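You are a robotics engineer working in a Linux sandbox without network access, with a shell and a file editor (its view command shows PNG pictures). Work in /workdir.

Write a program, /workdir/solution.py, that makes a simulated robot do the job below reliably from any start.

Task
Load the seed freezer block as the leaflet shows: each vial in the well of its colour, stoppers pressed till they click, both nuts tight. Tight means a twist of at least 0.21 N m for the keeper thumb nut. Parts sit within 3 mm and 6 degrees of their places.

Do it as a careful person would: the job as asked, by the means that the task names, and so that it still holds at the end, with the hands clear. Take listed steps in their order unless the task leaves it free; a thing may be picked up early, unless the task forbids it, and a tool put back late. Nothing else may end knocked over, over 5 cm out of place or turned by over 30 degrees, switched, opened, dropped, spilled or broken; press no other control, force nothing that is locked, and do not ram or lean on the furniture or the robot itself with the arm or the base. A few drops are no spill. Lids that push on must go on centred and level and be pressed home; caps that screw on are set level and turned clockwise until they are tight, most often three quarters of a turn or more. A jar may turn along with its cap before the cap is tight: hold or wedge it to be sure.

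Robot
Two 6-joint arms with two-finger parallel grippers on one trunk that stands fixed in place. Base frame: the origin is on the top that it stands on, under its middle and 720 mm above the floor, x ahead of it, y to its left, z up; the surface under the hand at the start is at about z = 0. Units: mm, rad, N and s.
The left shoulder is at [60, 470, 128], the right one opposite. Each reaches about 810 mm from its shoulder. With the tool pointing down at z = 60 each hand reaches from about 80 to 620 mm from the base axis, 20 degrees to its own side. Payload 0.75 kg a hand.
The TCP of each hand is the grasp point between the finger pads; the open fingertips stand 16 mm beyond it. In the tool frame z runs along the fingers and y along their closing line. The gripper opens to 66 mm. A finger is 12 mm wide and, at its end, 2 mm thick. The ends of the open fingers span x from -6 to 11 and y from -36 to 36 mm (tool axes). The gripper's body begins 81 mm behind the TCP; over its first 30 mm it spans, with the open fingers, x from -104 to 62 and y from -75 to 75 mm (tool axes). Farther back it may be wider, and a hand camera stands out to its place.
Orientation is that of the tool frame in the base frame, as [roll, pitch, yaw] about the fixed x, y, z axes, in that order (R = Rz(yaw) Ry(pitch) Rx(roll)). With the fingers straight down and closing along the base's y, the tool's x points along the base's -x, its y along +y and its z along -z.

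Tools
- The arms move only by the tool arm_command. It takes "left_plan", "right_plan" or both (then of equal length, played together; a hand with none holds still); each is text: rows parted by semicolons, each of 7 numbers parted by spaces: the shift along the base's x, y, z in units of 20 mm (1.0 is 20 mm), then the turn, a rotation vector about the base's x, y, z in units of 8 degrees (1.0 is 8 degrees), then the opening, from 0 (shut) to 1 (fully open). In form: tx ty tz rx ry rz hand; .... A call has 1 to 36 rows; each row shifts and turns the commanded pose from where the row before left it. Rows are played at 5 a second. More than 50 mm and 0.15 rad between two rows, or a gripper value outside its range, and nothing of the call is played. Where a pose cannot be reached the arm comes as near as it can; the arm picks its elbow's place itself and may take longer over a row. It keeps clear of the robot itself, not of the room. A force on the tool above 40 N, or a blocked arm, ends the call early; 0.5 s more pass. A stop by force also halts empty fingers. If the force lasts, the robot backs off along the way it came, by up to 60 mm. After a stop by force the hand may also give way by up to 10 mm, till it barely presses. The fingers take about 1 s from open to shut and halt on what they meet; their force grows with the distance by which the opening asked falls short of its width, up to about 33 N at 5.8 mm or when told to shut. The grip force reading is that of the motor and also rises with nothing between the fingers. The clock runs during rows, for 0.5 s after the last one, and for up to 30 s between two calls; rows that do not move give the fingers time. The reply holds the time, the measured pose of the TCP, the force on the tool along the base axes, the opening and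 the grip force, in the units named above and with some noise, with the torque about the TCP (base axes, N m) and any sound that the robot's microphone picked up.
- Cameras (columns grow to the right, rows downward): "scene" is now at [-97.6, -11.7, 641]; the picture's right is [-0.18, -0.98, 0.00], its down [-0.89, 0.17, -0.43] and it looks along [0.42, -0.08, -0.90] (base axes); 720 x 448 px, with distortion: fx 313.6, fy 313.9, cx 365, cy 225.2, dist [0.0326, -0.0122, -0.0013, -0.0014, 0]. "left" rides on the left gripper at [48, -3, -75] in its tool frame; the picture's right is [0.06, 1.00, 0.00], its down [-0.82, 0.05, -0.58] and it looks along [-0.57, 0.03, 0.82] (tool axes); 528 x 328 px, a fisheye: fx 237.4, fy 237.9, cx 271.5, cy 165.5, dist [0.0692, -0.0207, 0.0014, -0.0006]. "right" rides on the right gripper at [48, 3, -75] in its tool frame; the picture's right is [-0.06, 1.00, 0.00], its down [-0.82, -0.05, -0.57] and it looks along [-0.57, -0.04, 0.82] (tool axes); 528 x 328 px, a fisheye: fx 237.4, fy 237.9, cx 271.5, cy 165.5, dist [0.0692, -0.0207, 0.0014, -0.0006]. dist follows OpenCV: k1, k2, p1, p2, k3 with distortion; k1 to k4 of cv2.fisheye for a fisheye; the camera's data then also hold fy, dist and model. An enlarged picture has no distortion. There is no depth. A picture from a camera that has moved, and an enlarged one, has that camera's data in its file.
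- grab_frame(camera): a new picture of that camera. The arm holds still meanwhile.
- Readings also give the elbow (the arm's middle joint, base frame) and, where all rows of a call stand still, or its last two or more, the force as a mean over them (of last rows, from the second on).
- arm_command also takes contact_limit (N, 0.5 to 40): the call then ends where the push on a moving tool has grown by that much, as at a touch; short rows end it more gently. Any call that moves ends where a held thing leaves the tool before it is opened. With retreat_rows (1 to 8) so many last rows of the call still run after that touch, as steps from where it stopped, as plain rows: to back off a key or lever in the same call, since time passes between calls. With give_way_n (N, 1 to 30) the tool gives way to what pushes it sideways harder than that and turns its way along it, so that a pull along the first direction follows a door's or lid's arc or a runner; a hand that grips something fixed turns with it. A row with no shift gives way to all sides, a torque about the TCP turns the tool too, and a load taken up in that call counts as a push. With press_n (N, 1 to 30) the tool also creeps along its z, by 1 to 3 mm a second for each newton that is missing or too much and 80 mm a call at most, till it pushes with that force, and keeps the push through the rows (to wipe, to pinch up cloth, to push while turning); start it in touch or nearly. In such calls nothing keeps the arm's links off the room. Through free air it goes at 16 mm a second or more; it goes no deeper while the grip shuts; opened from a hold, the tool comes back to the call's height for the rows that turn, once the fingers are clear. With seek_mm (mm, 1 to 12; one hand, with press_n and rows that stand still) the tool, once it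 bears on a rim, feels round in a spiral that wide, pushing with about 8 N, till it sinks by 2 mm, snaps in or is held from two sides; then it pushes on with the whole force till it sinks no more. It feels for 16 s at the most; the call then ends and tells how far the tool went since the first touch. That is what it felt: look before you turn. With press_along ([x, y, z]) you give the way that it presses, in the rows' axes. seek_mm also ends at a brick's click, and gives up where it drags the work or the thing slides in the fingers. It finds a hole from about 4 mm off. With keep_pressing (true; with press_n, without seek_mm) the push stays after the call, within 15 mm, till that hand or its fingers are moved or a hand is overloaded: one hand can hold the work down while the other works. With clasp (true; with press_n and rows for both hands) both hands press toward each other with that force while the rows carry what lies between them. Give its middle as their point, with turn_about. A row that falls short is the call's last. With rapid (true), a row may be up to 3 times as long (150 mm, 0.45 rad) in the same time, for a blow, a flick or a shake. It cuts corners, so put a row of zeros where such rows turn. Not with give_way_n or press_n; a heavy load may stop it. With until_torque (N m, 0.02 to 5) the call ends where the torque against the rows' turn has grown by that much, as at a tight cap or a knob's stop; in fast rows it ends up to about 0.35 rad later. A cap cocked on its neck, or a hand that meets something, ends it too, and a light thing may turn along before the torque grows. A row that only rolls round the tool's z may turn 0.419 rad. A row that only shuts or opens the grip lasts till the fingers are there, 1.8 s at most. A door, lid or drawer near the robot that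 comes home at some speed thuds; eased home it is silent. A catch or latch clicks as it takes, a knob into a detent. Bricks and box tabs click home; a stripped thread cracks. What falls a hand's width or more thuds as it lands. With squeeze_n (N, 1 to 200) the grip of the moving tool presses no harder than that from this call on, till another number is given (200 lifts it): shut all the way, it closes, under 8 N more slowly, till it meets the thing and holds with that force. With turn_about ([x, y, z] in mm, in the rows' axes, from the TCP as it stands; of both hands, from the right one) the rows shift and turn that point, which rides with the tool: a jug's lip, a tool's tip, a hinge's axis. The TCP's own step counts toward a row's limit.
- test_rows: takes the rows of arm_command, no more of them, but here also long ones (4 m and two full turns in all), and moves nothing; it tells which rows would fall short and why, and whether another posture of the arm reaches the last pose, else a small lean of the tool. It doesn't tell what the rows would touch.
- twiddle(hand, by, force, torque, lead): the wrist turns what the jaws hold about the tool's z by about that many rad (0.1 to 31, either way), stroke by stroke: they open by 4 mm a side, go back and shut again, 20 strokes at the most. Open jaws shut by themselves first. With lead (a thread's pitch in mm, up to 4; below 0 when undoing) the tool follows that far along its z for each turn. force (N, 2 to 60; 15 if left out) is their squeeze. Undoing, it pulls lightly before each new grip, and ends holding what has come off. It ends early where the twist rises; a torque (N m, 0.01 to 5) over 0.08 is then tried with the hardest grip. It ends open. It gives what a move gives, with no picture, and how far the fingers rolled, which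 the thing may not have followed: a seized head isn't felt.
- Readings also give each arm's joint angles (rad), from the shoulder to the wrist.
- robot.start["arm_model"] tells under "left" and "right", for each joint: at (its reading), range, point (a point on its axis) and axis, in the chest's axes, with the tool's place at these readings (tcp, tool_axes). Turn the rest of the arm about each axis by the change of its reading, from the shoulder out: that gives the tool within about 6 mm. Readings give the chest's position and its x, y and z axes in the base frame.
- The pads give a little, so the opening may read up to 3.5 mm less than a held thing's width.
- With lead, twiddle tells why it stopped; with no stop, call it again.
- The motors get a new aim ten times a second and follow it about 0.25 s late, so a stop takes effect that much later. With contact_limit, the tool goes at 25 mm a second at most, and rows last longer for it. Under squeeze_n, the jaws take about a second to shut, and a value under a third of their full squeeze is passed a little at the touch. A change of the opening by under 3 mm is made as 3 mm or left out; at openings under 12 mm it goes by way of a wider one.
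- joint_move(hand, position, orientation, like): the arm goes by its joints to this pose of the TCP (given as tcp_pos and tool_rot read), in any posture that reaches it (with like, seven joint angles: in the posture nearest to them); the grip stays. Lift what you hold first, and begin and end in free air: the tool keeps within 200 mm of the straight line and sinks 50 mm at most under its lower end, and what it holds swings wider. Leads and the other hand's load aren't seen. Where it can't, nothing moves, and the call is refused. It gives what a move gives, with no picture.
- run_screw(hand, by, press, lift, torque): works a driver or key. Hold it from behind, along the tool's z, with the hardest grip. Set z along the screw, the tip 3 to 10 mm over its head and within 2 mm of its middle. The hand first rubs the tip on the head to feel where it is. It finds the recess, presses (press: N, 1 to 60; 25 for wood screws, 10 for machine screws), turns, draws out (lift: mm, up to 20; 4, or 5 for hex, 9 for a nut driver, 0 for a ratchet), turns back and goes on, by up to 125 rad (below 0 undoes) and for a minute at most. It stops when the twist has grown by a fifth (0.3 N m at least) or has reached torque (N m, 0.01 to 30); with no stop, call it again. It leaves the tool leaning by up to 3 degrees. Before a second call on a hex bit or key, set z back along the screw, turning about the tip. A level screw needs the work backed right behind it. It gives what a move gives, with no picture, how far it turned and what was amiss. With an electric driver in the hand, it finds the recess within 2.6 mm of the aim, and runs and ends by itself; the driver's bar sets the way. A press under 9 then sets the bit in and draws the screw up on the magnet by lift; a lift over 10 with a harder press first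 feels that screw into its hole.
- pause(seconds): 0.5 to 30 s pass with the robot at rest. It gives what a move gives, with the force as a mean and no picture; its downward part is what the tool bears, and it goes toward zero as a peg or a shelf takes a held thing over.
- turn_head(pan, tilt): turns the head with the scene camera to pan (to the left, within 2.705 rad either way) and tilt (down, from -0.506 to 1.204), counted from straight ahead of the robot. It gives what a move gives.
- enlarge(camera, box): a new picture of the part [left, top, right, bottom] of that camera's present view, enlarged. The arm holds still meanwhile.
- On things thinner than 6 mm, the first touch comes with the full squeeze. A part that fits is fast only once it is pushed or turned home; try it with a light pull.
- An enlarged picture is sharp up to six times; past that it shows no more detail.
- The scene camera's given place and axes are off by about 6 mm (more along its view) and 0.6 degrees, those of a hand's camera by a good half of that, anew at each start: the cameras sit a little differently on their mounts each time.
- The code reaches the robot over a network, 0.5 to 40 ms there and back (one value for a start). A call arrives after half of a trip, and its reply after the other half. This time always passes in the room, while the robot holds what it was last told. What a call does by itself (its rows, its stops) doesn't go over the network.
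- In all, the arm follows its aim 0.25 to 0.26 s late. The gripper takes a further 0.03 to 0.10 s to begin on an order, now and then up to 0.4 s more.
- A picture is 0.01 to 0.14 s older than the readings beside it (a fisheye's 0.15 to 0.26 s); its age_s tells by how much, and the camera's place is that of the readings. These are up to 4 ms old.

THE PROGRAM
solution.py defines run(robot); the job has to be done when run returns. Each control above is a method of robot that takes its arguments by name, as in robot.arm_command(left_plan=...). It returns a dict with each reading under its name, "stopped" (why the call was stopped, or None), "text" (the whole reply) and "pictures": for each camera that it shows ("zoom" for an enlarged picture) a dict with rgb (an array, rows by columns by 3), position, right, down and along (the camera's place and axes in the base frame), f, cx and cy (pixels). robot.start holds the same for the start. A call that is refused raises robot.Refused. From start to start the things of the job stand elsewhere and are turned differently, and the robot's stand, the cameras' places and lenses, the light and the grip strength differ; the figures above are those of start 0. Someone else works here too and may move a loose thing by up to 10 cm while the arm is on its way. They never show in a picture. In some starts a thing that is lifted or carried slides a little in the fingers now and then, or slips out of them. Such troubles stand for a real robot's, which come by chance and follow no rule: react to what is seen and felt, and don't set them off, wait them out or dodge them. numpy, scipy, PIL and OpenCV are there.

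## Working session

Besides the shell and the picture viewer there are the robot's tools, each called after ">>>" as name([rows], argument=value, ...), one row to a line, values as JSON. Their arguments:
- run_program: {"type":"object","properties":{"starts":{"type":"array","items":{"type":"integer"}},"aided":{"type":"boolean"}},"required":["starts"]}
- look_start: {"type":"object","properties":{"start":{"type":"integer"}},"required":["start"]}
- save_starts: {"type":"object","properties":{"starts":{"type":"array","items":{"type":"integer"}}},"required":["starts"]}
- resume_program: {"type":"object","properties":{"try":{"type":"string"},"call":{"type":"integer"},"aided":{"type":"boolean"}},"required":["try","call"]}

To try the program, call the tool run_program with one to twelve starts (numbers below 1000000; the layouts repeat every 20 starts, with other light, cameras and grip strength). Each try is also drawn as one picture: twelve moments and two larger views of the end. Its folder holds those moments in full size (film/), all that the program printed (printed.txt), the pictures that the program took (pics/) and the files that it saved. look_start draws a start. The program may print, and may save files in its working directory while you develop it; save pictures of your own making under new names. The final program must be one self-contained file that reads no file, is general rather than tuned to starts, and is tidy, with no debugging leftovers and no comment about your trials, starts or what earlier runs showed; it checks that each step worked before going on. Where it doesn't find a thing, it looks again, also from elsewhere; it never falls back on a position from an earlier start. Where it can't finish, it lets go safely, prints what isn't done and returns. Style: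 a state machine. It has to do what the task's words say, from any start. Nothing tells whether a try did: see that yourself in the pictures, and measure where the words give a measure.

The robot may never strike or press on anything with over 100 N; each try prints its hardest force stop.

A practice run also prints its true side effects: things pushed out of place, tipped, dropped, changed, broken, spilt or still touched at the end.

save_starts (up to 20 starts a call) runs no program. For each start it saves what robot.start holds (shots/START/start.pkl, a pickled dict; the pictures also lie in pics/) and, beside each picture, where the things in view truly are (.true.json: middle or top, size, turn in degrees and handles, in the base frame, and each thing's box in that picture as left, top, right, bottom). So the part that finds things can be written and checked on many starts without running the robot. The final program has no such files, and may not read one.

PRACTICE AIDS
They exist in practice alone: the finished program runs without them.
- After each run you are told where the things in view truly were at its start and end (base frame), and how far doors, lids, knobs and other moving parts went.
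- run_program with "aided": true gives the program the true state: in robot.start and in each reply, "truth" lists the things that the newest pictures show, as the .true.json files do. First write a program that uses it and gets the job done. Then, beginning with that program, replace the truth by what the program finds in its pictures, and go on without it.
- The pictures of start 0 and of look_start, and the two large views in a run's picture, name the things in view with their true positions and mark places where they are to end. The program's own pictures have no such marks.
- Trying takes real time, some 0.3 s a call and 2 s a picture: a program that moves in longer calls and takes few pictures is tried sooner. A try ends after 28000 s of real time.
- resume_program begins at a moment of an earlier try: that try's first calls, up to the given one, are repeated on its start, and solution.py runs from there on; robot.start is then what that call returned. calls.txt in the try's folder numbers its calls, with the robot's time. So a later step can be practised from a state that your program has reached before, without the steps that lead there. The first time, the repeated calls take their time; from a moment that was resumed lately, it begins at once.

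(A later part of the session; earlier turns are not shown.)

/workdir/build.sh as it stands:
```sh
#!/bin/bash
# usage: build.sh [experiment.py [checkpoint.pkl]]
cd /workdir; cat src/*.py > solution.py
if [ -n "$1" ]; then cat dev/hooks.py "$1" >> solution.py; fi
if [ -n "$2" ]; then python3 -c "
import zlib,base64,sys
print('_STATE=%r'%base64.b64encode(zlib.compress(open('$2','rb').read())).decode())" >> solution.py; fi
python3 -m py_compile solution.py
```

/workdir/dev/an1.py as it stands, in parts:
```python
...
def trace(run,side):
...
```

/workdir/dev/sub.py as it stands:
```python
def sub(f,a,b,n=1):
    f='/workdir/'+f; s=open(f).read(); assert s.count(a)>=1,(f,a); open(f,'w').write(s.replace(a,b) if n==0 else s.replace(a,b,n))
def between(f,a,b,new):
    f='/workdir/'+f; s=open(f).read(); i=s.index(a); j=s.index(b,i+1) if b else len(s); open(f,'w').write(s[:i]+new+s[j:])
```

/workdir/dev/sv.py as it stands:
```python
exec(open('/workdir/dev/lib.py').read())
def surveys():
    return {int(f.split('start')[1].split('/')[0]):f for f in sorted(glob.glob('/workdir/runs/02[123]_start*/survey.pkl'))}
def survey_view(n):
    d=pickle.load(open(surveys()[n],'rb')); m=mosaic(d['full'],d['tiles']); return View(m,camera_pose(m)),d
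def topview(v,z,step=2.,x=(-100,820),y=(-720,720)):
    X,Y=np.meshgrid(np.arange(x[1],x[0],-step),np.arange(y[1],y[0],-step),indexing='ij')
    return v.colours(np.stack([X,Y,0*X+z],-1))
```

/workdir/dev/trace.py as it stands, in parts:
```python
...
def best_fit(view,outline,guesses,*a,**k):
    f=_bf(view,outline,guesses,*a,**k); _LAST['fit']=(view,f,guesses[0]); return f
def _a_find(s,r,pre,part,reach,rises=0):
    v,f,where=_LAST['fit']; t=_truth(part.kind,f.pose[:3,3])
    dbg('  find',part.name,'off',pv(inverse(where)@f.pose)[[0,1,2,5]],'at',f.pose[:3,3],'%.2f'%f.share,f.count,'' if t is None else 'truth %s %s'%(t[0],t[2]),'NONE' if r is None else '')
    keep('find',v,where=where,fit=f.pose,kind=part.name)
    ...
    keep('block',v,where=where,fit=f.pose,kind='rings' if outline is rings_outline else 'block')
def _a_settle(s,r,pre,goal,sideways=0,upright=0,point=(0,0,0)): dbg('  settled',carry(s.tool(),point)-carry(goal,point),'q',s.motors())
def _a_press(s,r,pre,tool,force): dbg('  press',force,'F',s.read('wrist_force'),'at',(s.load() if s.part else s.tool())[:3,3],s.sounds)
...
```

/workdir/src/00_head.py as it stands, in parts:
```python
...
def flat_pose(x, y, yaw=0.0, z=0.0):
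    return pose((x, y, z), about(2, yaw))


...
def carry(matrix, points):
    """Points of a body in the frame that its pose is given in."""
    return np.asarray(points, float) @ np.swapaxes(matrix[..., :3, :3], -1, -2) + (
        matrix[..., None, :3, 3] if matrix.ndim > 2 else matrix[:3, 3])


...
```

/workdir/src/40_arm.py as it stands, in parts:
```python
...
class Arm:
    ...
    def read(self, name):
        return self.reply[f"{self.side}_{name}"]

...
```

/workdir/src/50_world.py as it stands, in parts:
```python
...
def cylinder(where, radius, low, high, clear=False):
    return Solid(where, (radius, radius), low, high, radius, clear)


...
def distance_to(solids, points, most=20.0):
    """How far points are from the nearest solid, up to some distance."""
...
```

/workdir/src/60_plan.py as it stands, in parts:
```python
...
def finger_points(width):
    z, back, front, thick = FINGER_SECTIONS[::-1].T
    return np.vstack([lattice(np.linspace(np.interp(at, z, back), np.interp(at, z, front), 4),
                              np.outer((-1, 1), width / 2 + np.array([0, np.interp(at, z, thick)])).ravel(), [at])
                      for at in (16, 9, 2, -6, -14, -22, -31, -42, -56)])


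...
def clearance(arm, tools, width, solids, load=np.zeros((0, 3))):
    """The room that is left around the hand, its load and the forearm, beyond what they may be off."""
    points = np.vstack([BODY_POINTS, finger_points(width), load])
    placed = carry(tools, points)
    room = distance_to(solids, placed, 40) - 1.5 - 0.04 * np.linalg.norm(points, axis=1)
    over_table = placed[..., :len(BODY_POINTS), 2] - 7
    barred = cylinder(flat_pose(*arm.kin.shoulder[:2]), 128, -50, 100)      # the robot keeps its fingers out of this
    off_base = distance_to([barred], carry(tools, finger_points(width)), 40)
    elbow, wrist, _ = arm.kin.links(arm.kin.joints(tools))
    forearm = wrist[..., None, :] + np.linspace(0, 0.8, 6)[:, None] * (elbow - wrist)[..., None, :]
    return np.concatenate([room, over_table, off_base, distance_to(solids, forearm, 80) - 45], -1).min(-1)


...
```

```bash
cd /workdir && python3 - <<'EOF'
exec(open('dev/sub.py').read())
sub('src/60_plan.py','''    barred = cylinder(flat_pose(*arm.kin.shoulder[:2]), 128, -50, 100)      # the robot keeps its fingers out of this
    off_base = distance_to([barred], carry(tools, finger_points(width)), 40)
''','''    barred = cylinder(flat_pose(*arm.kin.shoulder[:2]), 121, -50, 100)      # the robot keeps its fingers out of this
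    off_base = distance_to([barred], carry(tools, finger_points(width + 40)), 40)
''')
EOF
./build.sh dev/trace.py; (timeout 550 python3 dev/t8.py 39 0 1 2 3 4 5 6 7 8 > tmp/t8a.txt 2>&1 &) ; timeout 550 python3 dev/t8.py 9 30 31 32 33 34 35 36 37 38 > tmp/t8b.txt 2>&1; sleep 5; cat tmp/t8a.txt tmp/t8b.txt | grep -v stroke | cut -c1-150
```

```text
== 39 calib [8, 8]
  3s
== 0 calib [8, 8]
  the first nut                left 4.8 tilt 0.42 take c0.2 e0.91 cl20 put c0.0 e1.64 cl15 [540.  74.] RELAY [150. -12.] 
  3s
== 1 calib [8, 8]
  3s
== 2 calib [8, 8]
  the keeper plate             right 3.1 tilt 0.00 take c0.0 e1.16 cl31 put c0.0 e1.29 cl31 [ 485. -216.] RELAY [174. -12.] 
  4s
== 3 calib [8, 8]
  3s
== 4 calib [8, 8]
  the red vial's stopper       left 17.8 tilt 0.62 take c13.8 e1.31 cl-3 put c0.8 e1.52 cl4 [604. 253.]  
  the keeper plate             left 12.1 tilt 0.52 take c6.4 e0.64 cl0 put c0.5 e1.70 cl14 [548.  52.] RELAY [150. -12.] 
  the keeper plate             right 6.0 tilt 0.42 take c0.3 e1.47 cl31 put c1.1 e0.78 cl20 [ 558. -352.] RELAY [102. 156.] 
  7s
== 5 calib [8, 8]
  the second nut               left 3.2 tilt 0.00 take c0.0 e1.96 cl23 put c0.0 e1.13 cl31 [370. 382.] RELAY [198. -12.] 
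  5s
== 6 calib [8, 8]
  the second nut               left 3.2 tilt 0.00 take c0.0 e2.13 cl15 put c0.0 e1.13 cl31 [310. 352.] RELAY [198. -12.] 
  5s
== 7 calib [8, 8]
  the cartridge                left 4.1 tilt 0.00 take c0.0 e2.13 cl29 put c0.0 e1.21 cl31 [177. 239.] RELAY [198.  12.] 
  the second nut               left 3.9 tilt 0.00 take c0.0 e1.64 cl31 put c0.0 e1.26 cl31 [454. 402.] RELAY [198.  12.] 
  4s
== 8 calib [8, 8]
  3s
== 9 calib [8, 8]
  3s
== 30 calib [8, 8]
  the red vial                 left 3.2 tilt 0.00 take c0.0 e2.33 cl31 put c0.0 e1.09 cl31 [ 91. 269.] RELAY [198. -12.] 
  4s
== 31 calib [8, 8]
  4s
== 32 calib [8, 8]
  the second nut               left 4.1 tilt 0.30 take c0.1 e1.01 cl16 put c0.0 e1.47 cl31 [535. 151.] RELAY [198. -12.] 
  5s
== 33 calib [8, 8]
  4s
== 34 calib [8, 8]
  3s
== 35 calib [8, 8]
  the green vial               left 4.6 tilt 0.00 take c0.0 e1.45 cl31 put c0.0 e1.28 cl31 [470. 329.] RELAY [150.  12.] 
  5s
== 36 calib [8, 8]
  3s
== 37 calib [8, 8]
  5s
== 38 calib [8, 8]
  the second nut               left 4.4 tilt -0.15 take c0.6 e2.49 cl5 put c0.1 e0.98 cl17 [198. 460.] RELAY [270. -12.] 
  4s
```

>>> run_program(starts=[1,3,6,19], aided=true)

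```text
start 1: the program ran to its end; ended at 101 s after 53 calls; force stops 0; side effects: none; picture: runs/030_start1/film.png
truly, at the start (base frame, mm): seed freezer block middle [292.0, 41.0, 50.0], turned -79.0 degrees; seed vial middle [66.0, 309.0, 31.0], turned 163.0 degrees; seed vial middle [466.0, 238.0, 31.0], turned 131.0 degrees; seed vial middle [383.0, 329.0, 31.0], turned 84.0 degrees; seed vial middle [433.0, 141.0, 31.0], turned -2.0 degrees; seed vial middle [143.0, 160.0, 31.0], turned -109.0 degrees; seed vial middle [445.0, 187.0, 31.0], turned 68.0 degrees; seed vial middle [264.0, 487.0, 31.0], turned 171.0 degrees; silica gel cartridge middle [429.0, 66.0, 36.0], turned -144.0 degrees; keeper plate middle [431.0, -99.0, 12.0], turned 89.0 degrees; stopper middle [118.0, 72.0, 10.0], turned -9.0 degrees; stopper middle [289.0, -370.0, 10.0], turned 23.0 degrees; stopper middle [23.0, -311.0, 10.0], turned -18.0 degrees; stopper middle [289.0, -204.0, 10.0], turned -128.0 degrees; stopper middle [292.0, -307.0, 10.0], turned -174.0 degrees; stopper middle [129.0, -205.0, 10.0], turned 106.0 degrees
truly, at the end (base frame, mm): seed freezer block middle [292.0, 41.0, 50.0], turned -79.0 degrees; seed vial middle [66.0, 309.0, 31.0], turned 163.0 degrees; seed vial middle [466.0, 238.0, 31.0], turned 131.0 degrees; seed vial middle [383.0, 329.0, 31.0], turned 84.0 degrees; seed vial middle [433.0, 141.0, 31.0], turned -2.0 degrees; seed vial middle [143.0, 160.0, 31.0], turned -109.0 degrees; seed vial middle [445.0, 187.0, 31.0], turned 68.0 degrees; seed vial middle [264.0, 487.0, 31.0], turned 171.0 degrees; silica gel cartridge middle [429.0, 66.0, 36.0], turned -144.0 degrees; keeper plate middle [431.0, -99.0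, 12.0], turned 89.0 degrees; stopper middle [118.0, 72.0, 10.0], turned -9.0 degrees; stopper middle [289.0, -370.0, 10.0], turned 23.0 degrees; stopper middle [23.0, -311.0, 10.0], turned -18.0 degrees; stopper middle [289.0, -204.0, 10.0], turned -128.0 degrees; stopper middle [292.0, -307.0, 10.0], turned -174.0 degrees; stopper middle [129.0, -205.0, 10.0], turned 106.0 degrees
~~~~~~~~~~~~^^^^^^^^
    _assert_stacked_square(a)
    ~~~~~~~~~~~~~~~~~~~~~~^^^
    raise LinAlgError('%d-dimensional array given. Array must be '
            'at least two-dimensional' % a.ndim)
numpy.linalg.LinAlgError: 1-dimensional array given. Array must be at least two-dimensional

start 3: the program ran to its end; ended at 101 s after 53 calls; force stops 0; side effects: none; picture: runs/030_start3/film.png
truly, at the start (base frame, mm): seed freezer block middle [352.0, -22.0, 50.0], turned -90.0 degrees; seed vial middle [467.0, 6.0, 31.0], turned -61.0 degrees; seed vial middle [215.0, 108.0, 31.0], turned 15.0 degrees; seed vial middle [452.0, 54.0, 31.0], turned 159.0 degrees; seed vial middle [480.0, 313.0, 31.0], turned -131.0 degrees; seed vial middle [533.0, 92.0, 31.0], turned -122.0 degrees; seed vial middle [342.0, 412.0, 31.0], turned -45.0 degrees; seed vial middle [463.0, 103.0, 31.0], turned -162.0 degrees; silica gel cartridge middle [401.0, 142.0, 36.0], turned -140.0 degrees; keeper plate middle [453.0, -438.0, 12.0], turned -153.0 degrees; stopper middle [97.0, -317.0, 10.0], turned 45.0 degrees; stopper middle [154.0, -210.0, 10.0], turned 169.0 degrees; stopper middle [476.0, -104.0, 10.0], turned -88.0 degrees; stopper middle [325.0, -311.0, 10.0], turned -85.0 degrees; stopper middle [203.0, -328.0, 10.0], turned -179.0 degrees; stopper middle [250.0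, -131.0, 10.0], turned -111.0 degrees
truly, at the end (base frame, mm): seed freezer block middle [352.0, -22.0, 50.0], turned -90.0 degrees; seed vial middle [467.0, 6.0, 31.0], turned -61.0 degrees; seed vial middle [215.0, 108.0, 31.0], turned 15.0 degrees; seed vial middle [452.0, 54.0, 31.0], turned 159.0 degrees; seed vial middle [480.0, 313.0, 31.0], turned -131.0 degrees; seed vial middle [533.0, 92.0, 31.0], turned -122.0 degrees; seed vial middle [342.0, 412.0, 31.0], turned -45.0 degrees; seed vial middle [463.0, 103.0, 31.0], turned -162.0 degrees; silica gel cartridge middle [401.0, 142.0, 36.0], turned -140.0 degrees; keeper plate middle [453.0, -438.0, 12.0], turned -153.0 degrees; stopper middle [97.0, -317.0, 10.0], turned 45.0 degrees; stopper middle [154.0, -210.0, 10.0], turned 169.0 degrees; stopper middle [476.0, -104.0, 10.0], turned -88.0 degrees; stopper middle [325.0, -311.0, 10.0], turned -85.0 degrees; stopper middle [203.0, -328.0, 10.0], turned -179.0 degrees; stopper middle [250.0, -131.0, 10.0], turned -111.0 degrees
~~~~~~~~~~~~^^^^^^^^
    _assert_stacked_square(a)
    ~~~~~~~~~~~~~~~~~~~~~~^^^
    raise LinAlgError('%d-dimensional array given. Array must be '
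            'at least two-dimensional' % a.ndim)
numpy.linalg.LinAlgError: 1-dimensional array given. Array must be at least two-dimensional

start 6: the program ran to its end; ended at 96 s after 54 calls; force stops 0; side effects: none; picture: runs/030_start6/film.png
truly, at the start (base frame, mm): seed freezer block middle [383.0, -37.0, 50.0], turned -90.0 degrees; seed vial middle [262.0, 387.0, 31.0], turned 149.0 degrees; seed vial middle [212.0, 256.0, 31.0], turned 156.0 degrees; seed vial middle [475.0, 199.0, 31.0], turned -130.0 degrees; seed vial middle [285.0, -70.0, 31.0], turned -47.0 degrees; seed vial middle [486.0, 44.0, 31.0], turned -146.0 degrees; seed vial middle [551.0, -66.0, 31.0], turned -95.0 degrees; seed vial middle [509.0, 309.0, 31.0], turned -15.0 degrees; silica gel cartridge middle [546.0, 29.0, 36.0], turned 23.0 degrees; keeper plate middle [433.0, -448.0, 12.0], turned 113.0 degrees; stopper middle [201.0, 81.0, 10.0], turned 136.0 degrees; stopper middle [514.0, -249.0, 10.0], turned -73.0 degrees; stopper middle [370.0, -262.0, 10.0], turned -52.0 degrees; stopper middle [548.0, -157.0, 10.0], turned -67.0 degrees; stopper middle [551.0, -18.0, 10.0], turned 96.0 degrees; stopper middle [497.0, -17.0, 10.0], turned 146.0 degrees
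truly, at the end (base frame, mm): seed freezer block middle [383.0, -37.0, 50.0], turned -90.0 degrees; seed vial middle [262.0, 387.0, 31.0], turned 149.0 degrees; seed vial middle [212.0, 256.0, 31.0], turned 156.0 degrees; seed vial middle [475.0, 199.0, 31.0], turned -130.0 degrees; seed vial middle [285.0, -70.0, 31.0], turned -47.0 degrees; seed vial middle [486.0, 44.0, 31.0], turned -146.0 degrees; seed vial middle [551.0, -66.0, 31.0], turned -95.0 degrees; seed vial middle [509.0, 309.0, 31.0], turned -15.0 degrees; silica gel cartridge middle [546.0, 29.0, 36.0], turned 23.0 degrees; keeper plate middle [433.0, -448.0, 12.0], turned 113.0 degrees; stopper middle [201.0, 81.0, 10.0], turned 136.0 degrees; stopper middle [514.0, -249.0, 10.0], turned -73.0 degrees; stopper middle [370.0, -262.0, 10.0], turned -52.0 degrees; stopper middle [548.0, -157.0, 10.0], turned -67.0 degrees; stopper middle [551.0, -18.0, 10.0], turned 96.0 degrees; stopper middle [497.0, -17.0, 10.0], turned 146.0 degrees
~~~~~~~~~~~~^^^^^^^^
    _assert_stacked_square(a)
    ~~~~~~~~~~~~~~~~~~~~~~^^^
    raise LinAlgError('%d-dimensional array given. Array must be '
            'at least two-dimensional' % a.ndim)
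numpy.linalg.LinAlgError: 1-dimensional array given. Array must be at least two-dimensional

start 19: the program ran to its end; ended at 99 s after 53 calls; force stops 0; side effects: none; picture: runs/030_start19/film.png
truly, at the start (base frame, mm): seed freezer block middle [330.0, 130.0, 50.0], turned -90.0 degrees; seed vial middle [545.0, 91.0, 31.0], turned 43.0 degrees; seed vial middle [211.0, 257.0, 31.0], turned 76.0 degrees; seed vial middle [539.0, 258.0, 31.0], turned 111.0 degrees; seed vial middle [516.0, 141.0, 31.0], turned 76.0 degrees; seed vial middle [240.0, -1.0, 31.0], turned 138.0 degrees; seed vial middle [153.0, 83.0, 31.0], turned -40.0 degrees; seed vial middle [418.0, 349.0, 31.0], turned 49.0 degrees; silica gel cartridge middle [430.0, 419.0, 36.0], turned 171.0 degrees; keeper plate middle [497.0, -151.0, 12.0], turned -84.0 degrees; stopper middle [426.0, 168.0, 10.0], turned 177.0 degrees; stopper middle [263.0, -118.0, 10.0], turned 116.0 degrees; stopper middle [184.0, -94.0, 10.0], turned 28.0 degrees; stopper middle [114.0, -226.0, 10.0], turned 93.0 degrees; stopper middle [132.0, 137.0, 10.0], turned 10.0 degrees; stopper middle [163.0, -15.0, 10.0], turned 89.0 degrees
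truly, at the end (base frame, mm): seed freezer block middle [330.0, 130.0, 50.0], turned -90.0 degrees; seed vial middle [545.0, 91.0, 31.0], turned 43.0 degrees; seed vial middle [211.0, 257.0, 31.0], turned 76.0 degrees; seed vial middle [539.0, 258.0, 31.0], turned 111.0 degrees; seed vial middle [516.0, 141.0, 31.0], turned 76.0 degrees; seed vial middle [240.0, -1.0, 31.0], turned 138.0 degrees; seed vial middle [153.0, 83.0, 31.0], turned -40.0 degrees; seed vial middle [418.0, 349.0, 31.0], turned 49.0 degrees; silica gel cartridge middle [430.0, 419.0, 36.0], turned 171.0 degrees; keeper plate middle [497.0, -151.0, 12.0], turned -84.0 degrees; stopper middle [426.0, 168.0, 10.0], turned 177.0 degrees; stopper middle [263.0, -118.0, 10.0], turned 116.0 degrees; stopper middle [184.0, -94.0, 10.0], turned 28.0 degrees; stopper middle [114.0, -226.0, 10.0], turned 93.0 degrees; stopper middle [132.0, 137.0, 10.0], turned 10.0 degrees; stopper middle [163.0, -15.0, 10.0], turned 89.0 degrees
~~~~~~~~~~~~^^^^^^^^
    _assert_stacked_square(a)
    ~~~~~~~~~~~~~~~~~~~~~~^^^
    raise LinAlgError('%d-dimensional array given. Array must be '
            'at least two-dimensional' % a.ndim)
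numpy.linalg.LinAlgError: 1-dimensional array given. Array must be at least two-dimensional
```

```bash
cd /workdir && python3 - <<'EOF'
exec(open('dev/sub.py').read())
sub('dev/trace.py',"_LAST['fit']=(view,f,guesses[0])","_LAST['fit']=(view,f,guesses)")
sub('dev/trace.py',"def _a_find(s,r,pre,part,reach,rises=0)","def _a_find(s,r,pre,part,reach,rises=0)")
sub('dev/trace.py',"def _a_settle(s,r,pre,goal,sideways=0,upright=0,point=(0,0,0))","def _a_settle(s,r,pre,goal,sideways=0,upright=0,point=(0,0,0),tries=0)")
EOF
./build.sh dev/trace.py; tail -30 runs/030_start1/dbg.txt | cut -c1-200
```

```text
    try: r=f(s,*a)
           ~^^^^^^
  File "solution.py", line 1900, in grasp
    self.close_in()
    ~~~~~~~~~~~~~^^
  File "solution.py", line 1885, in close_in
    if not any(self.follow_part(12) < 3 for _ in range(4)):
           ~~~^^^^^^^^^^^^^^^^^^^^^^^^^^^^^^^^^^^^^^^^^^^^
  File "solution.py", line 1885, in <genexpr>
    if not any(self.follow_part(12) < 3 for _ in range(4)):
               ~~~~~~~~~~~~~~~~^^^^
  File "solution.py", line 1874, in follow_part
    where = self.hand.find(part, reach)
  File "solution.py", line 2137, in g
    after(s,r,pre,*a,**k); return r
    ~~~~~^^^^^^^^^^^^^^^^
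  File "solution.py", line 2144, in _a_find
    dbg('  find',part.name,'off',pv(inverse(where)@f.pose)[[0,1,2,5]],'at',f.pose[:3,3],'%.2f'%f.share,f.count,'' if t is None else 'truth %s %s'%(t[0],t[2]),'NONE' if r is None else '')
                                    ~~~~~~~^^^^^^^
  File "solution.py", line 144, in inverse
    return np.linalg.inv(matrix)
           ~~~~~~~~~~~~~^^^^^^^^
    _assert_stacked_square(a)
    ~~~~~~~~~~~~~~~~~~~~~~^^^
    raise LinAlgError('%d-dimensional array given. Array must be '
            'at least two-dimensional' % a.ndim)
numpy.linalg.LinAlgError: 1-dimensional array given. Array must be at least two-dimensional
```

>>> run_program(starts=[1,3,19], aided=true)

```text
start 1: the program ran to its end; ended at 1190 s after 729 calls; force stops 0; side effects: none; picture: runs/031_start1/film.png
truly, at the start (base frame, mm): seed freezer block middle [292.0, 41.0, 50.0], turned -79.0 degrees; seed vial middle [66.0, 309.0, 31.0], turned 163.0 degrees; seed vial middle [466.0, 238.0, 31.0], turned 131.0 degrees; seed vial middle [383.0, 329.0, 31.0], turned 84.0 degrees; seed vial middle [433.0, 141.0, 31.0], turned -2.0 degrees; seed vial middle [143.0, 160.0, 31.0], turned -109.0 degrees; seed vial middle [445.0, 187.0, 31.0], turned 68.0 degrees; seed vial middle [264.0, 487.0, 31.0], turned 171.0 degrees; silica gel cartridge middle [429.0, 66.0, 36.0], turned -144.0 degrees; keeper plate middle [431.0, -99.0, 12.0], turned 89.0 degrees; stopper middle [118.0, 72.0, 10.0], turned -9.0 degrees; stopper middle [289.0, -370.0, 10.0], turned 23.0 degrees; stopper middle [23.0, -311.0, 10.0], turned -18.0 degrees; stopper middle [289.0, -204.0, 10.0], turned -128.0 degrees; stopper middle [292.0, -307.0, 10.0], turned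 -174.0 degrees; stopper middle [129.0, -205.0, 10.0], turned 106.0 degrees
truly, at the end (base frame, mm): seed freezer block middle [292.0, 41.0, 50.0], turned -79.0 degrees; seed vial middle [255.0, 104.0, 41.0], turned 114.0 degrees; seed vial middle [264.0, 58.0, 41.0], turned 105.0 degrees; seed vial middle [272.0, 14.0, 41.0], turned 42.0 degrees; seed vial middle [282.0, -32.0, 41.0], turned 32.0 degrees; seed vial middle [301.0, 113.0, 41.0], turned -90.0 degrees; seed vial middle [311.0, 68.0, 41.0], turned 48.0 degrees; seed vial middle [319.0, 22.0, 41.0], turned 108.0 degrees; silica gel cartridge middle [328.0, -23.0, 46.0], turned -140.0 degrees; keeper plate middle [291.0, 40.0, 96.0], turned 101.0 degrees; stopper middle [301.0, 113.0, 74.0], turned 18.0 degrees; stopper middle [264.0, 58.0, 74.0], turned 73.0 degrees; stopper middle [282.0, -32.0, 74.0], turned -59.0 degrees; stopper middle [255.0, 104.0, 74.0], turned -123.0 degrees; stopper middle [272.0, 14.0, 74.0], turned -140.0 degrees; stopper middle [319.0, 22.0, 74.0], turned 97.0 degrees
The block is loaded.

start 3: the program ran to its end; ended at 1269 s after 790 calls; force stops 0; side effects: none; picture: runs/031_start3/film.png
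truly, at the start (base frame, mm): seed freezer block middle [352.0, -22.0, 50.0], turned -90.0 degrees; seed vial middle [467.0, 6.0, 31.0], turned -61.0 degrees; seed vial middle [215.0, 108.0, 31.0], turned 15.0 degrees; seed vial middle [452.0, 54.0, 31.0], turned 159.0 degrees; seed vial middle [480.0, 313.0, 31.0], turned -131.0 degrees; seed vial middle [533.0, 92.0, 31.0], turned -122.0 degrees; seed vial middle [342.0, 412.0, 31.0], turned -45.0 degrees; seed vial middle [463.0, 103.0, 31.0], turned -162.0 degrees; silica gel cartridge middle [401.0, 142.0, 36.0], turned -140.0 degrees; keeper plate middle [453.0, -438.0, 12.0], turned -153.0 degrees; stopper middle [97.0, -317.0, 10.0], turned 45.0 degrees; stopper middle [154.0, -210.0, 10.0], turned 169.0 degrees; stopper middle [476.0, -104.0, 10.0], turned -88.0 degrees; stopper middle [325.0, -311.0, 10.0], turned -85.0 degrees; stopper middle [203.0, -328.0, 10.0], turned -179.0 degrees; stopper middle [250.0, -131.0, 10.0], turned -111.0 degrees
truly, at the end (base frame, mm): seed freezer block middle [351.0, -22.0, 50.0], turned -90.0 degrees; seed vial middle [327.0, 47.0, 41.0], turned -66.0 degrees; seed vial middle [327.0, 0.0, 41.0], turned 30.0 degrees; seed vial middle [327.0, -46.0, 41.0], turned 145.0 degrees; seed vial middle [328.0, -91.0, 41.0], turned -167.0 degrees; seed vial middle [375.0, 47.0, 41.0], turned -158.0 degrees; seed vial middle [375.0, 1.0, 41.0], turned -95.0 degrees; seed vial middle [375.0, -45.0, 41.0], turned -177.0 degrees; silica gel cartridge middle [375.0, -92.0, 47.0], turned -161.0 degrees; keeper plate middle [350.0, -23.0, 96.0], turned -90.0 degrees; stopper middle [328.0, -91.0, 74.0], turned 23.0 degrees; stopper middle [327.0, 47.0, 74.0], turned 162.0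 degrees; stopper middle [375.0, 47.0, 74.0], turned -95.0 degrees; stopper middle [375.0, -45.0, 74.0], turned -61.0 degrees; stopper middle [327.0, 0.0, 74.0], turned -162.0 degrees; stopper middle [327.0, -46.0, 74.0], turned -125.0 degrees
While fitting the red vial: the left arm has fallen short
While fitting the red vial: the left arm has fallen short
While fitting the yellow vial's stopper: the stopper isn't where it was
The block is loaded.

start 19: the program ran to its end; ended at 1235 s after 771 calls; force stops 0; side effects: none; picture: runs/031_start19/film.png
truly, at the start (base frame, mm): seed freezer block middle [330.0, 130.0, 50.0], turned -90.0 degrees; seed vial middle [545.0, 91.0, 31.0], turned 43.0 degrees; seed vial middle [211.0, 257.0, 31.0], turned 76.0 degrees; seed vial middle [539.0, 258.0, 31.0], turned 111.0 degrees; seed vial middle [516.0, 141.0, 31.0], turned 76.0 degrees; seed vial middle [240.0, -1.0, 31.0], turned 138.0 degrees; seed vial middle [153.0, 83.0, 31.0], turned -40.0 degrees; seed vial middle [418.0, 349.0, 31.0], turned 49.0 degrees; silica gel cartridge middle [430.0, 419.0, 36.0], turned 171.0 degrees; keeper plate middle [497.0, -151.0, 12.0], turned -84.0 degrees; stopper middle [426.0, 168.0, 10.0], turned 177.0 degrees; stopper middle [263.0, -118.0, 10.0], turned 116.0 degrees; stopper middle [184.0, -94.0, 10.0], turned 28.0 degrees; stopper middle [114.0, -226.0, 10.0], turned 93.0 degrees; stopper middle [132.0, 137.0, 10.0], turned 10.0 degrees; stopper middle [163.0, -15.0, 10.0], turned 89.0 degrees
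truly, at the end (base frame, mm): seed freezer block middle [328.0, 130.0, 50.0], turned -91.0 degrees; seed vial middle [305.0, 199.0, 41.0], turned 123.0 degrees; seed vial middle [305.0, 153.0, 41.0], turned 78.0 degrees; seed vial middle [304.0, 107.0, 41.0], turned 147.0 degrees; seed vial middle [304.0, 62.0, 41.0], turned -80.0 degrees; seed vial middle [353.0, 198.0, 41.0], turned 168.0 degrees; seed vial middle [353.0, 153.0, 41.0], turned -26.0 degrees; seed vial middle [352.0, 107.0, 41.0], turned 18.0 degrees; silica gel cartridge middle [352.0, 60.0, 47.0], turned 103.0 degrees; keeper plate middle [328.0, 129.0, 96.0], turned -91.0 degrees; stopper middle [352.0, 107.0, 74.0], turned -167.0 degrees; stopper middle [304.0, 107.0, 74.0], turned 132.0 degrees; stopper middle [305.0, 199.0, 74.0], turned 65.0 degrees; stopper middle [304.0, 62.0, 74.0], turned 93.0 degrees; stopper middle [353.0, 198.0, 74.0], turned 32.0 degrees; stopper middle [353.0, 153.0, 74.0], turned 119.0 degrees
While fitting the purple vial's stopper: the stopper isn't where it was
The block is loaded.
```

View /workdir/runs/031_start3/film.png

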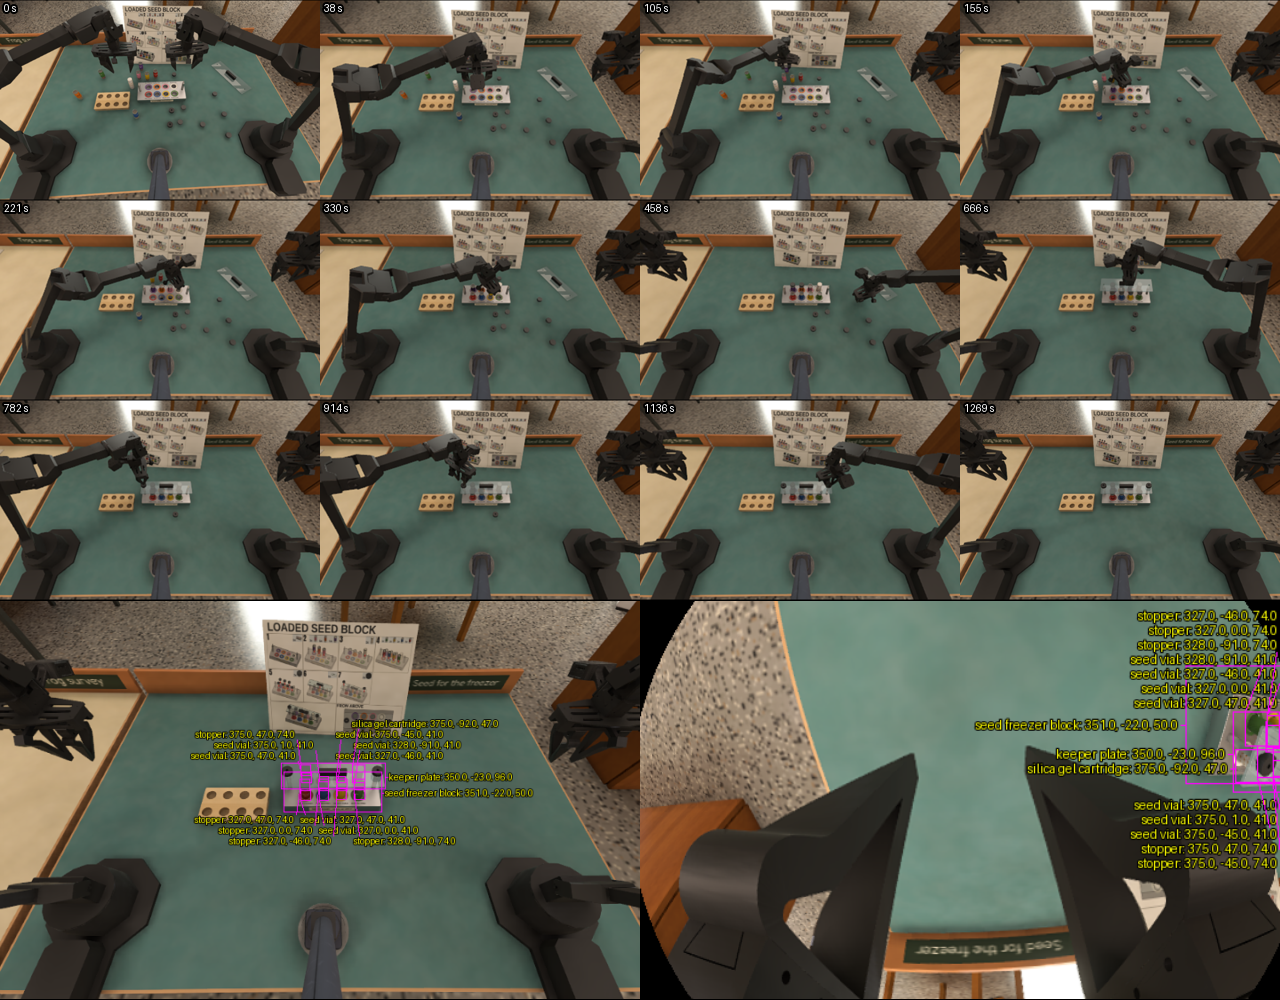

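```bash
cd /workdir; cp -r src tmp/src_031; ls runs/031_start1 | grep -v '^v_\|^ck_'; awk '/== choose the keeper/{p=1} p' runs/031_start1/dbg.txt | cut -c1-190 | head -150
```

```text
calls.pkl
calls.txt
dbg.txt
film
film.png
pics
printed.txt
solution.py
start.pkl
[471] == choose the keeper plate t=599 cpu 33 real 661
[471]   plan right 1.3 tilt 0.30 [434.7  -97.74  11.47] 
[471] == sight_studs the keeper plate t=599 cpu 34 real 661
[475]   block right 4 [ 0.8  -0.09 -0.89  0.04 -0.08 -0.12] 0.93 244
[475] == approach the keeper plate t=605 cpu 34 real 665
[477]   scan 3 -> 3  
[477] == grasp the keeper plate t=608 cpu 34 real 668
[479]   find plate off [ 1.37 -0.08 -1.77 -0.06] at [434.08 -96.81  -2.19] 0.92 164 truth [431. -99.  12.] 0 
[485]   settled [-0.56 -0.38 -1.16] q [ 0.69  0.78  1.23  0.29  0.96 -1.01]
[486]   find plate off [0.08 0.52 0.43 0.16] at [433.56 -96.73  -1.76] 0.88 148 truth [431. -99.  12.] 0 
[489]   load plate chg [ 0.52 -0.14  0.27 -0.5   0.16] grip pt [1.11 0.01 8.01] lean 0.6 z 119.2 0.75 123 w 13.2
[489] == carry the keeper plate t=620 cpu 35 real 680
[491]   load plate chg [-0.01 -0.07 -0.08  0.45  0.13] grip pt [ 1.11 -0.2   8.1 ] lean 0.4 z 130.3 0.76 124 w 13.2
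[491] == insert the keeper plate t=623 cpu 35 real 684
[493]   load plate chg [-0.01 -0.02  0.12  0.02 -0.14] grip pt [ 1.12 -0.22  7.97] lean 0.3 z 112.6 0.75 123 w 13.2
[498]   settled [ 0.72  0.43 -0.6 ] q [ 1.07  0.78  0.89  0.21  1.26 -0.74]
[499]   push -0.5 4 miss [-0.69 -0.03 -2.53] load [292.79  41.42  89.08] F [1.1, 5.0, 4.4] tq -0.00 q6 -0.75 
[500]   push -1.5 3 miss [-0.2   0.57  0.96] load [293.26  41.98  83.56] F [3.9, 6.5, 15.1] tq 0.04 q6 -0.76 
[500] == release the keeper plate t=632 cpu 35 real 697
[502] == check the keeper plate t=636 cpu 35 real 701
[503]   find plate off [-0.47 -0.23  0.41 -0.06] at [293.29  41.77  84.91] 0.89 150 truth [291.  40.  96.] 0 
[503] == choose the first nut t=636 cpu 35 real 702
[504]   plan left 0.2 tilt 0.00 [394.39 213.09   7.71] 
[504] == approach the first nut t=642 cpu 36 real 706
[506]   scan 2 -> 2  
[506] == grasp the first nut t=646 cpu 36 real 709
[508]   find nut off [-0.24 -0.6  -1.93 -0.  ] at [395.12 211.98  -2.08] 0.94 128  
[510]   settled [-0.25 -0.13 -0.59] q [-0.65  0.59  1.54 -0.02  1.01  0.12]
[511]   find nut off [-0.37 -0.43  0.63 -0.  ] at [394.74 211.55  -1.45] 0.97 132  
[514]   load nut chg [-0.19  0.05  0.23 -0.17  0.35] grip pt [2.48 0.08 9.04] lean 0.5 z 123.3 0.97 132 w 26.0
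[514] == carry the first nut t=654 cpu 36 real 720
[516]   load nut chg [-0.    0.04 -0.    0.16  0.02] grip pt [2.48 0.09 9.04] lean 0.3 z 125.8 0.98 133 w 26.0
[516] == insert the first nut t=656 cpu 36 real 724
[518]   block left 4 [ 0.17  0.7   0.51 -0.05 -0.03  0.01] 0.98 51
[519]   load nut chg [-0.03 -0.02  0.02 -0.06  0.06] grip pt [2.5  0.08 9.02] lean 0.4 z 124.6 0.99 134 w 26.0
[524]   settled [-0.17 -0.15 -0.52] q [-0.98  0.32  1.56 -0.02  1.25  0.13]
[525]   push -0.5 4 miss [ 0.66 -0.34  0.14] load [272.4  150.75  95.3 ] F [0.2, -0.2, 10.0] tq 0.00 q6 0.13 
[526]   push -1.5 1 miss [ 0.66 -0.45  1.15] load [272.47 150.66  95.32] F [4.7, -4.2, 7.4] tq 0.04 q6 0.13 
[526] == turn_nut the first nut t=665 cpu 37 real 739
[527]   push -1.0 20 miss [-0.66  0.89 -0.17] load [271.69 151.61  94.72] F [0.8, -3.5, -3.9] tq 0.10 q6 2.75 
[527] == regrip the first nut t=670 cpu 37 real 751
[532]   find nut off [-0.63 -0.35 -0.31 -0.  ] at [272.41 151.56  94.41] 0.96 130  
[534]   settled [ 0.04 -0.26 -0.49] q [-0.98  0.32  1.59 -0.02  1.23 -2.75]
[535]   find nut off [0.29 0.24 0.43 0.  ] at [272.03 151.52  94.84] 0.99 135  
[536] == turn_nut the first nut t=692 cpu 37 real 768
[538]   push -1.0 42 miss [-0.16  0.   -0.16] load [272.09 151.6   93.79] F [4.0, -9.6, -5.4] tq 0.06 q6 2.75 
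[538] == regrip the first nut t=702 cpu 37 real 791
[543]   find nut off [-0.04 -0.15 -0.02 -0.  ] at [272.2  151.7   93.77] 0.95 129  
[547]   settled [0.06 0.3  0.05] q [-0.98  0.32  1.6  -0.02  1.23 -2.75]
[548]   find nut off [-0.15 -0.12  0.35  0.  ] at [272.4  151.72  94.12] 0.97 132  
[549] == turn_nut the first nut t=727 cpu 38 real 810
[551]   push -1.0 42 miss [-0.59 -0.23 -0.43] load [271.84 151.41  92.82] F [1.8, -5.4, 0.8] tq 0.05 q6 2.74 
[551] == regrip the first nut t=739 cpu 38 real 835
[556]   find nut off [-0.26 -0.47 -0.04 -0.  ] at [272.32 151.65  92.77] 0.96 131  
[558]   settled [-0.16  0.25 -0.85] q [-0.98  0.32  1.6  -0.02  1.23 -2.76]
[559]   find nut off [ 0.14  0.02  0.35 -0.  ] at [272.19 151.72  93.13] 0.99 135  
[560] == turn_nut the first nut t=760 cpu 38 real 849
[562]   push -1.0 42 miss [-0.44 -0.3   0.07] load [271.89 151.38  92.33] F [2.6, -7.8, -2.5] tq 0.05 q6 2.73 
[562] == regrip the first nut t=772 cpu 39 real 874
[567]   find nut off [-0.08 -0.53 -0.09 -0.  ] at [272.25 151.78  92.24] 0.95 129  
[569]   settled [-0.19  0.23 -0.92] q [-0.98  0.32  1.6  -0.02  1.22 -2.76]
[570]   find nut off [ 0.2   0.09 -0.1  -0.  ] at [272.03 151.82  92.14] 0.99 134  
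[571] == turn_nut the first nut t=795 cpu 39 real 894
[573]   push -1.0 42 miss [-0.4 -0.2 -0.3] load [271.9  151.59  90.97] F [3.6, -6.8, -0.1] tq 0.08 q6 2.72 
[573] == regrip the first nut t=806 cpu 39 real 919
[578]   find nut off [-0.08 -0.15  0.15 -0.  ] at [272.04 151.67  91.12] 0.96 131  
[580]   settled [-0.55 -0.24 -0.73] q [-0.98  0.33  1.6  -0.02  1.23 -2.77]
[581]   find nut off [-0.08  0.14  0.26 -0.  ] at [272.03 151.51  91.38] 0.99 134  
[582] == turn_nut the first nut t=827 cpu 40 real 935
[584]   push -1.0 42 miss [-0.2  -0.02 -0.33] load [272.02 151.48  90.18] F [0.9, -6.1, -1.1] tq 0.06 q6 2.73 
[584] == regrip the first nut t=840 cpu 40 real 962
[589]   find nut off [-0.1  -0.46 -0.06 -0.  ] at [272.35 151.81  90.12] 0.95 129  
[591]   settled [ 0.01 -0.3  -0.1 ] q [-0.98  0.32  1.6  -0.02  1.22 -2.77]
[592]   find nut off [ 0.14  0.32  0.08 -0.  ] at [272.06 151.62  90.2 ] 0.99 134  
[593] == turn_nut the first nut t=862 cpu 40 real 980
[595]   push -1.0 42 miss [-0.13 -0.09 -0.24] load [272.04 151.45  89.1 ] F [1.6, -3.5, -3.9] tq 0.07 q6 2.72 
[595] == regrip the first nut t=874 cpu 40 real 1010
[600]   find nut off [-0.16 -0.17  0.13  0.  ] at [272.27 151.5   89.23] 0.95 130  
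[602]   settled [ 0.08  0.1  -0.53] q [-0.97  0.33  1.6  -0.02  1.22 -2.64]
[603]   find nut off [ 0.24 -0.04  0.42  0.  ] at [272.09 151.67  89.65] 0.93 127  
[604] == turn_nut the first nut t=896 cpu 41 real 1027
[605] STOPPED arm_command stopped in row 18 (left hand): the torque grew by the amount asked; the commanded pose is now the measured one
[605]   push -1.0 41 miss [ 5.04 -3.4   0.48] load [272.59 151.01  89.27] F [0.3, 0.1, -0.7] tq -0.28 q6 -0.42 
[605] == tighten the first nut t=901 cpu 41 real 1042
[606]   push 0.0 1 miss [ 0.05  0.01 -0.01] load [272.55 150.92  89.26] F [-3.6, 3.4, -2.4] tq 0.28 q6 -0.41 
[607]   push 0.0 1 miss [ 0.11 -0.01  0.11] load [272.64 150.9   89.37] F [-6.7, 9.4, -4.2] tq 0.43 q6 -0.38 
[608]   push 0.0 1 miss [ 0.07 -0.03  0.13] load [272.65 150.9   89.37] F [-1.2, 1.4, 1.6] tq 0.46 q6 -0.34 
[608] == release the first nut t=904 cpu 41 real 1049
[610] == check the first nut t=907 cpu 41 real 1052
[611]   find nut off [ 0.09  1.04 -0.06  0.  ] at [272.8  151.16  89.44] 0.93 127  
[611] == choose the second nut t=907 cpu 41 real 1053
[611]   plan left 2.8 tilt 0.42 [171.16 256.44   7.46] 
[611] == approach the second nut t=907 cpu 41 real 1053
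[613]   scan 1 -> 1  
[613] == grasp the second nut t=913 cpu 41 real 1057
[615]   find nut off [ 0.08  0.74 -0.82 -0.  ] at [171.31 256.77  -0.97] 0.94 130  
[618]   settled [ 0.19 -0.68 -1.08] q [-1.3   0.3   2.07  0.26  1.13 -2.65]
[619]   find nut off [-0.12 -0.07  1.01 -0.  ] at [171.19 256.7    0.04] 1.00 140  
[622]   load nut chg [-0.14  0.1  -0.    0.21  0.71] grip pt [1.01 0.06 8.99] lean 1.2 z 123.6 0.98 136 w 26.4
[622] == carry the second nut t=922 cpu 42 real 1066
[624]   load nut chg [ 0.05  0.05 -0.07  0.04 -0.26] grip pt [1.03 0.1  9.06] lean 0.2 z 125.4 0.98 136 w 26.4
[624] == insert the second nut t=928 cpu 42 real 1073
[626]   block left 4 [-1.04 -0.2  -0.08  0.03  0.03  0.  ] 0.87 55
[627]   load nut chg [-0.02 -0.02  0.01 -0.03  0.04] grip pt [1.04 0.08 9.04] lean 0.0 z 126.2 0.99 137 w 26.4
[632]   settled [-0.31 -0.15  1.06] q [-1.17  0.78  0.92  0.13  1.04 -0.38]
[633]   push -0.5 4 miss [ 0.62 -1.03  0.93] load [317.08 -68.51  95.51] F [-0.9, -1.6, 7.5] tq 0.05 q6 -0.38 
[634]   push -1.5 1 miss [ 0.62 -0.94  1.93] load [317.08 -68.41  95.51] F [5.7, -13.8, 6.8] tq 0.02 q6 -0.38 
[634] == turn_nut the second nut t=936 cpu 42 real 1084
[635]   push -1.0 9 miss [-0.98 -0.25  0.42] load [316.1  -68.62  95.74] F [-15.4, 20.2, -4.3] tq -0.02 q6 1.07 
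[635] == regrip the second nut t=939 cpu 42 real 1090
[641]   find nut off [-0.56 -0.09 -0.68  0.  ] at [316.27 -68.08  95.06] 0.96 130  
[643]   settled [-0.56  0.28 -0.14] q [ 1.    0.63  1.14  0.01  1.39 -2.74]
[644]   find nut off [-0.04 -0.41 -0.14  0.  ] at [315.92 -67.87  94.92] 1.00 136  
[645] == turn_nut the second nut t=962 cpu 43 real 1110
[647]   push -1.0 42 miss [-0.13 -0.24 -0.08] load [316.26 -68.49  93.98] F [4.5, 3.9, -3.9] tq 0.01 q6 2.76 
[647] == regrip the second nut t=972 cpu 43 real 1141
[652]   find nut off [-0.31 -0.27  0.14 -0.  ] at [316.05 -68.13  94.13] 0.97 132  
[654]   settled [-0.95  0.14 -0.29] q [ 1.    0.62  1.15  0.02  1.38 -2.74]
[655]   find nut off [ 0.1  -0.13 -0.19  0.  ] at [315.9  -68.2   93.94] 0.99 135  
[656] == turn_nut the second nut t=994 cpu 44 real 1161
[658]   push -1.0 42 miss [ 0.43 -0.14 -0.22] load [316.4  -68.39  92.84] F [7.3, 9.5, -2.0] tq 0.07 q6 2.75 
[658] == regrip the second nut t=1005 cpu 44 real 1189
[663]   find nut off [-0.35 -0.45  0.2   0.  ] at [316.02 -67.97  93.04] 0.97 132  
[665]   settled [ 0.76  0.2  -0.18] q [ 1.    0.63  1.15  0.01  1.38 -2.74]
[666]   find nut off [-0.11  0.09 -0.02 -0.  ] at [316.13 -67.88  93.02] 1.00 136  
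[667] == turn_nut the second nut t=1026 cpu 44 real 1205
[669]   push -1.0 42 miss [-0.1  -0.24  0.01] load [316.24 -68.22  92.16] F [10.4, 12.7, 2.2] tq 0.09 q6 2.75 
[669] == regrip the second nut t=1039 cpu 44 real 1235
[674]   find nut off [-0.07 -0.13 -0.1  -0.  ] at [316.12 -68.13  92.07] 0.99 133  
[678]   settled [ 0.36  0.66 -0.24] q [ 1.    0.63  1.15  0.01  1.38 -2.75]
[679]   find nut off [-0.37 -0.21  0.64 -0.  ] at [315.99 -67.72  92.71] 0.99 135  
[680] == turn_nut the second nut t=1062 cpu 45 real 1256
[682]   push -1.0 42 miss [ 0.29 -0.22 -0.24] load [316.4  -68.21  91.59] F [12.1, 15.2, 1.9] tq 0.01 q6 2.75 
[682] == regrip the second nut t=1075 cpu 45 real 1290
[687]   find nut off [ 0.1  -0.33 -0.3  -0.  ] at [316.06 -68.25  91.29] 0.96 130  
[689]   settled [ 0.23  0.37 -0.55] q [ 1.    0.63  1.15  0.01  1.38 -2.75]
[690]   find nut off [-0.11  0.02 -0.18  0.  ] at [316.1  -68.14  91.11] 1.00 136  
[691] == turn_nut the second nut t=1097 cpu 45 real 1308
[693]   push -1.0 42 miss [ 0.23 -0.33 -0.09] load [316.42 -68.36  90.16] F [8.9, 13.9, 3.2] tq 0.05 q6 2.74 
[693] == regrip the second nut t=1108 cpu 45 real 1335
[698]   find nut off [-0.19 -0.44  0.13 -0.  ] at [316.02 -68.1   90.29] 0.98 134  
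[704]   settled [-0.45 -0.06 -1.07] q [ 1.    0.63  1.16  0.01  1.38 -2.76]
[705]   find nut off [-0.05 -0.18  0.56 -0.  ] at [315.86 -68.01  90.85] 0.99 135  
[706] == turn_nut the second nut t=1134 cpu 46 real 1356
[708]   push -1.0 42 miss [ 0.35 -0.3  -0.16] load [316.15 -68.43  89.82] F [11.0, 13.7, 1.3] tq 0.07 q6 2.72 
[708] == regrip the second nut t=1146 cpu 46 real 1387
[713]   find nut off [-0.26 -0.14 -0.22  0.  ] at [316.06 -68.15  89.6 ] 0.96 130  
[715]   settled [ 0.4   0.41 -0.89] q [ 1.    0.63  1.15  0.01  1.38 -2.77]
[716]   find nut off [ 0.   -0.58 -0.05  0.  ] at [315.48 -68.05  89.56] 1.00 136  
[717] == turn_nut the second nut t=1167 cpu 47 real 1405
```

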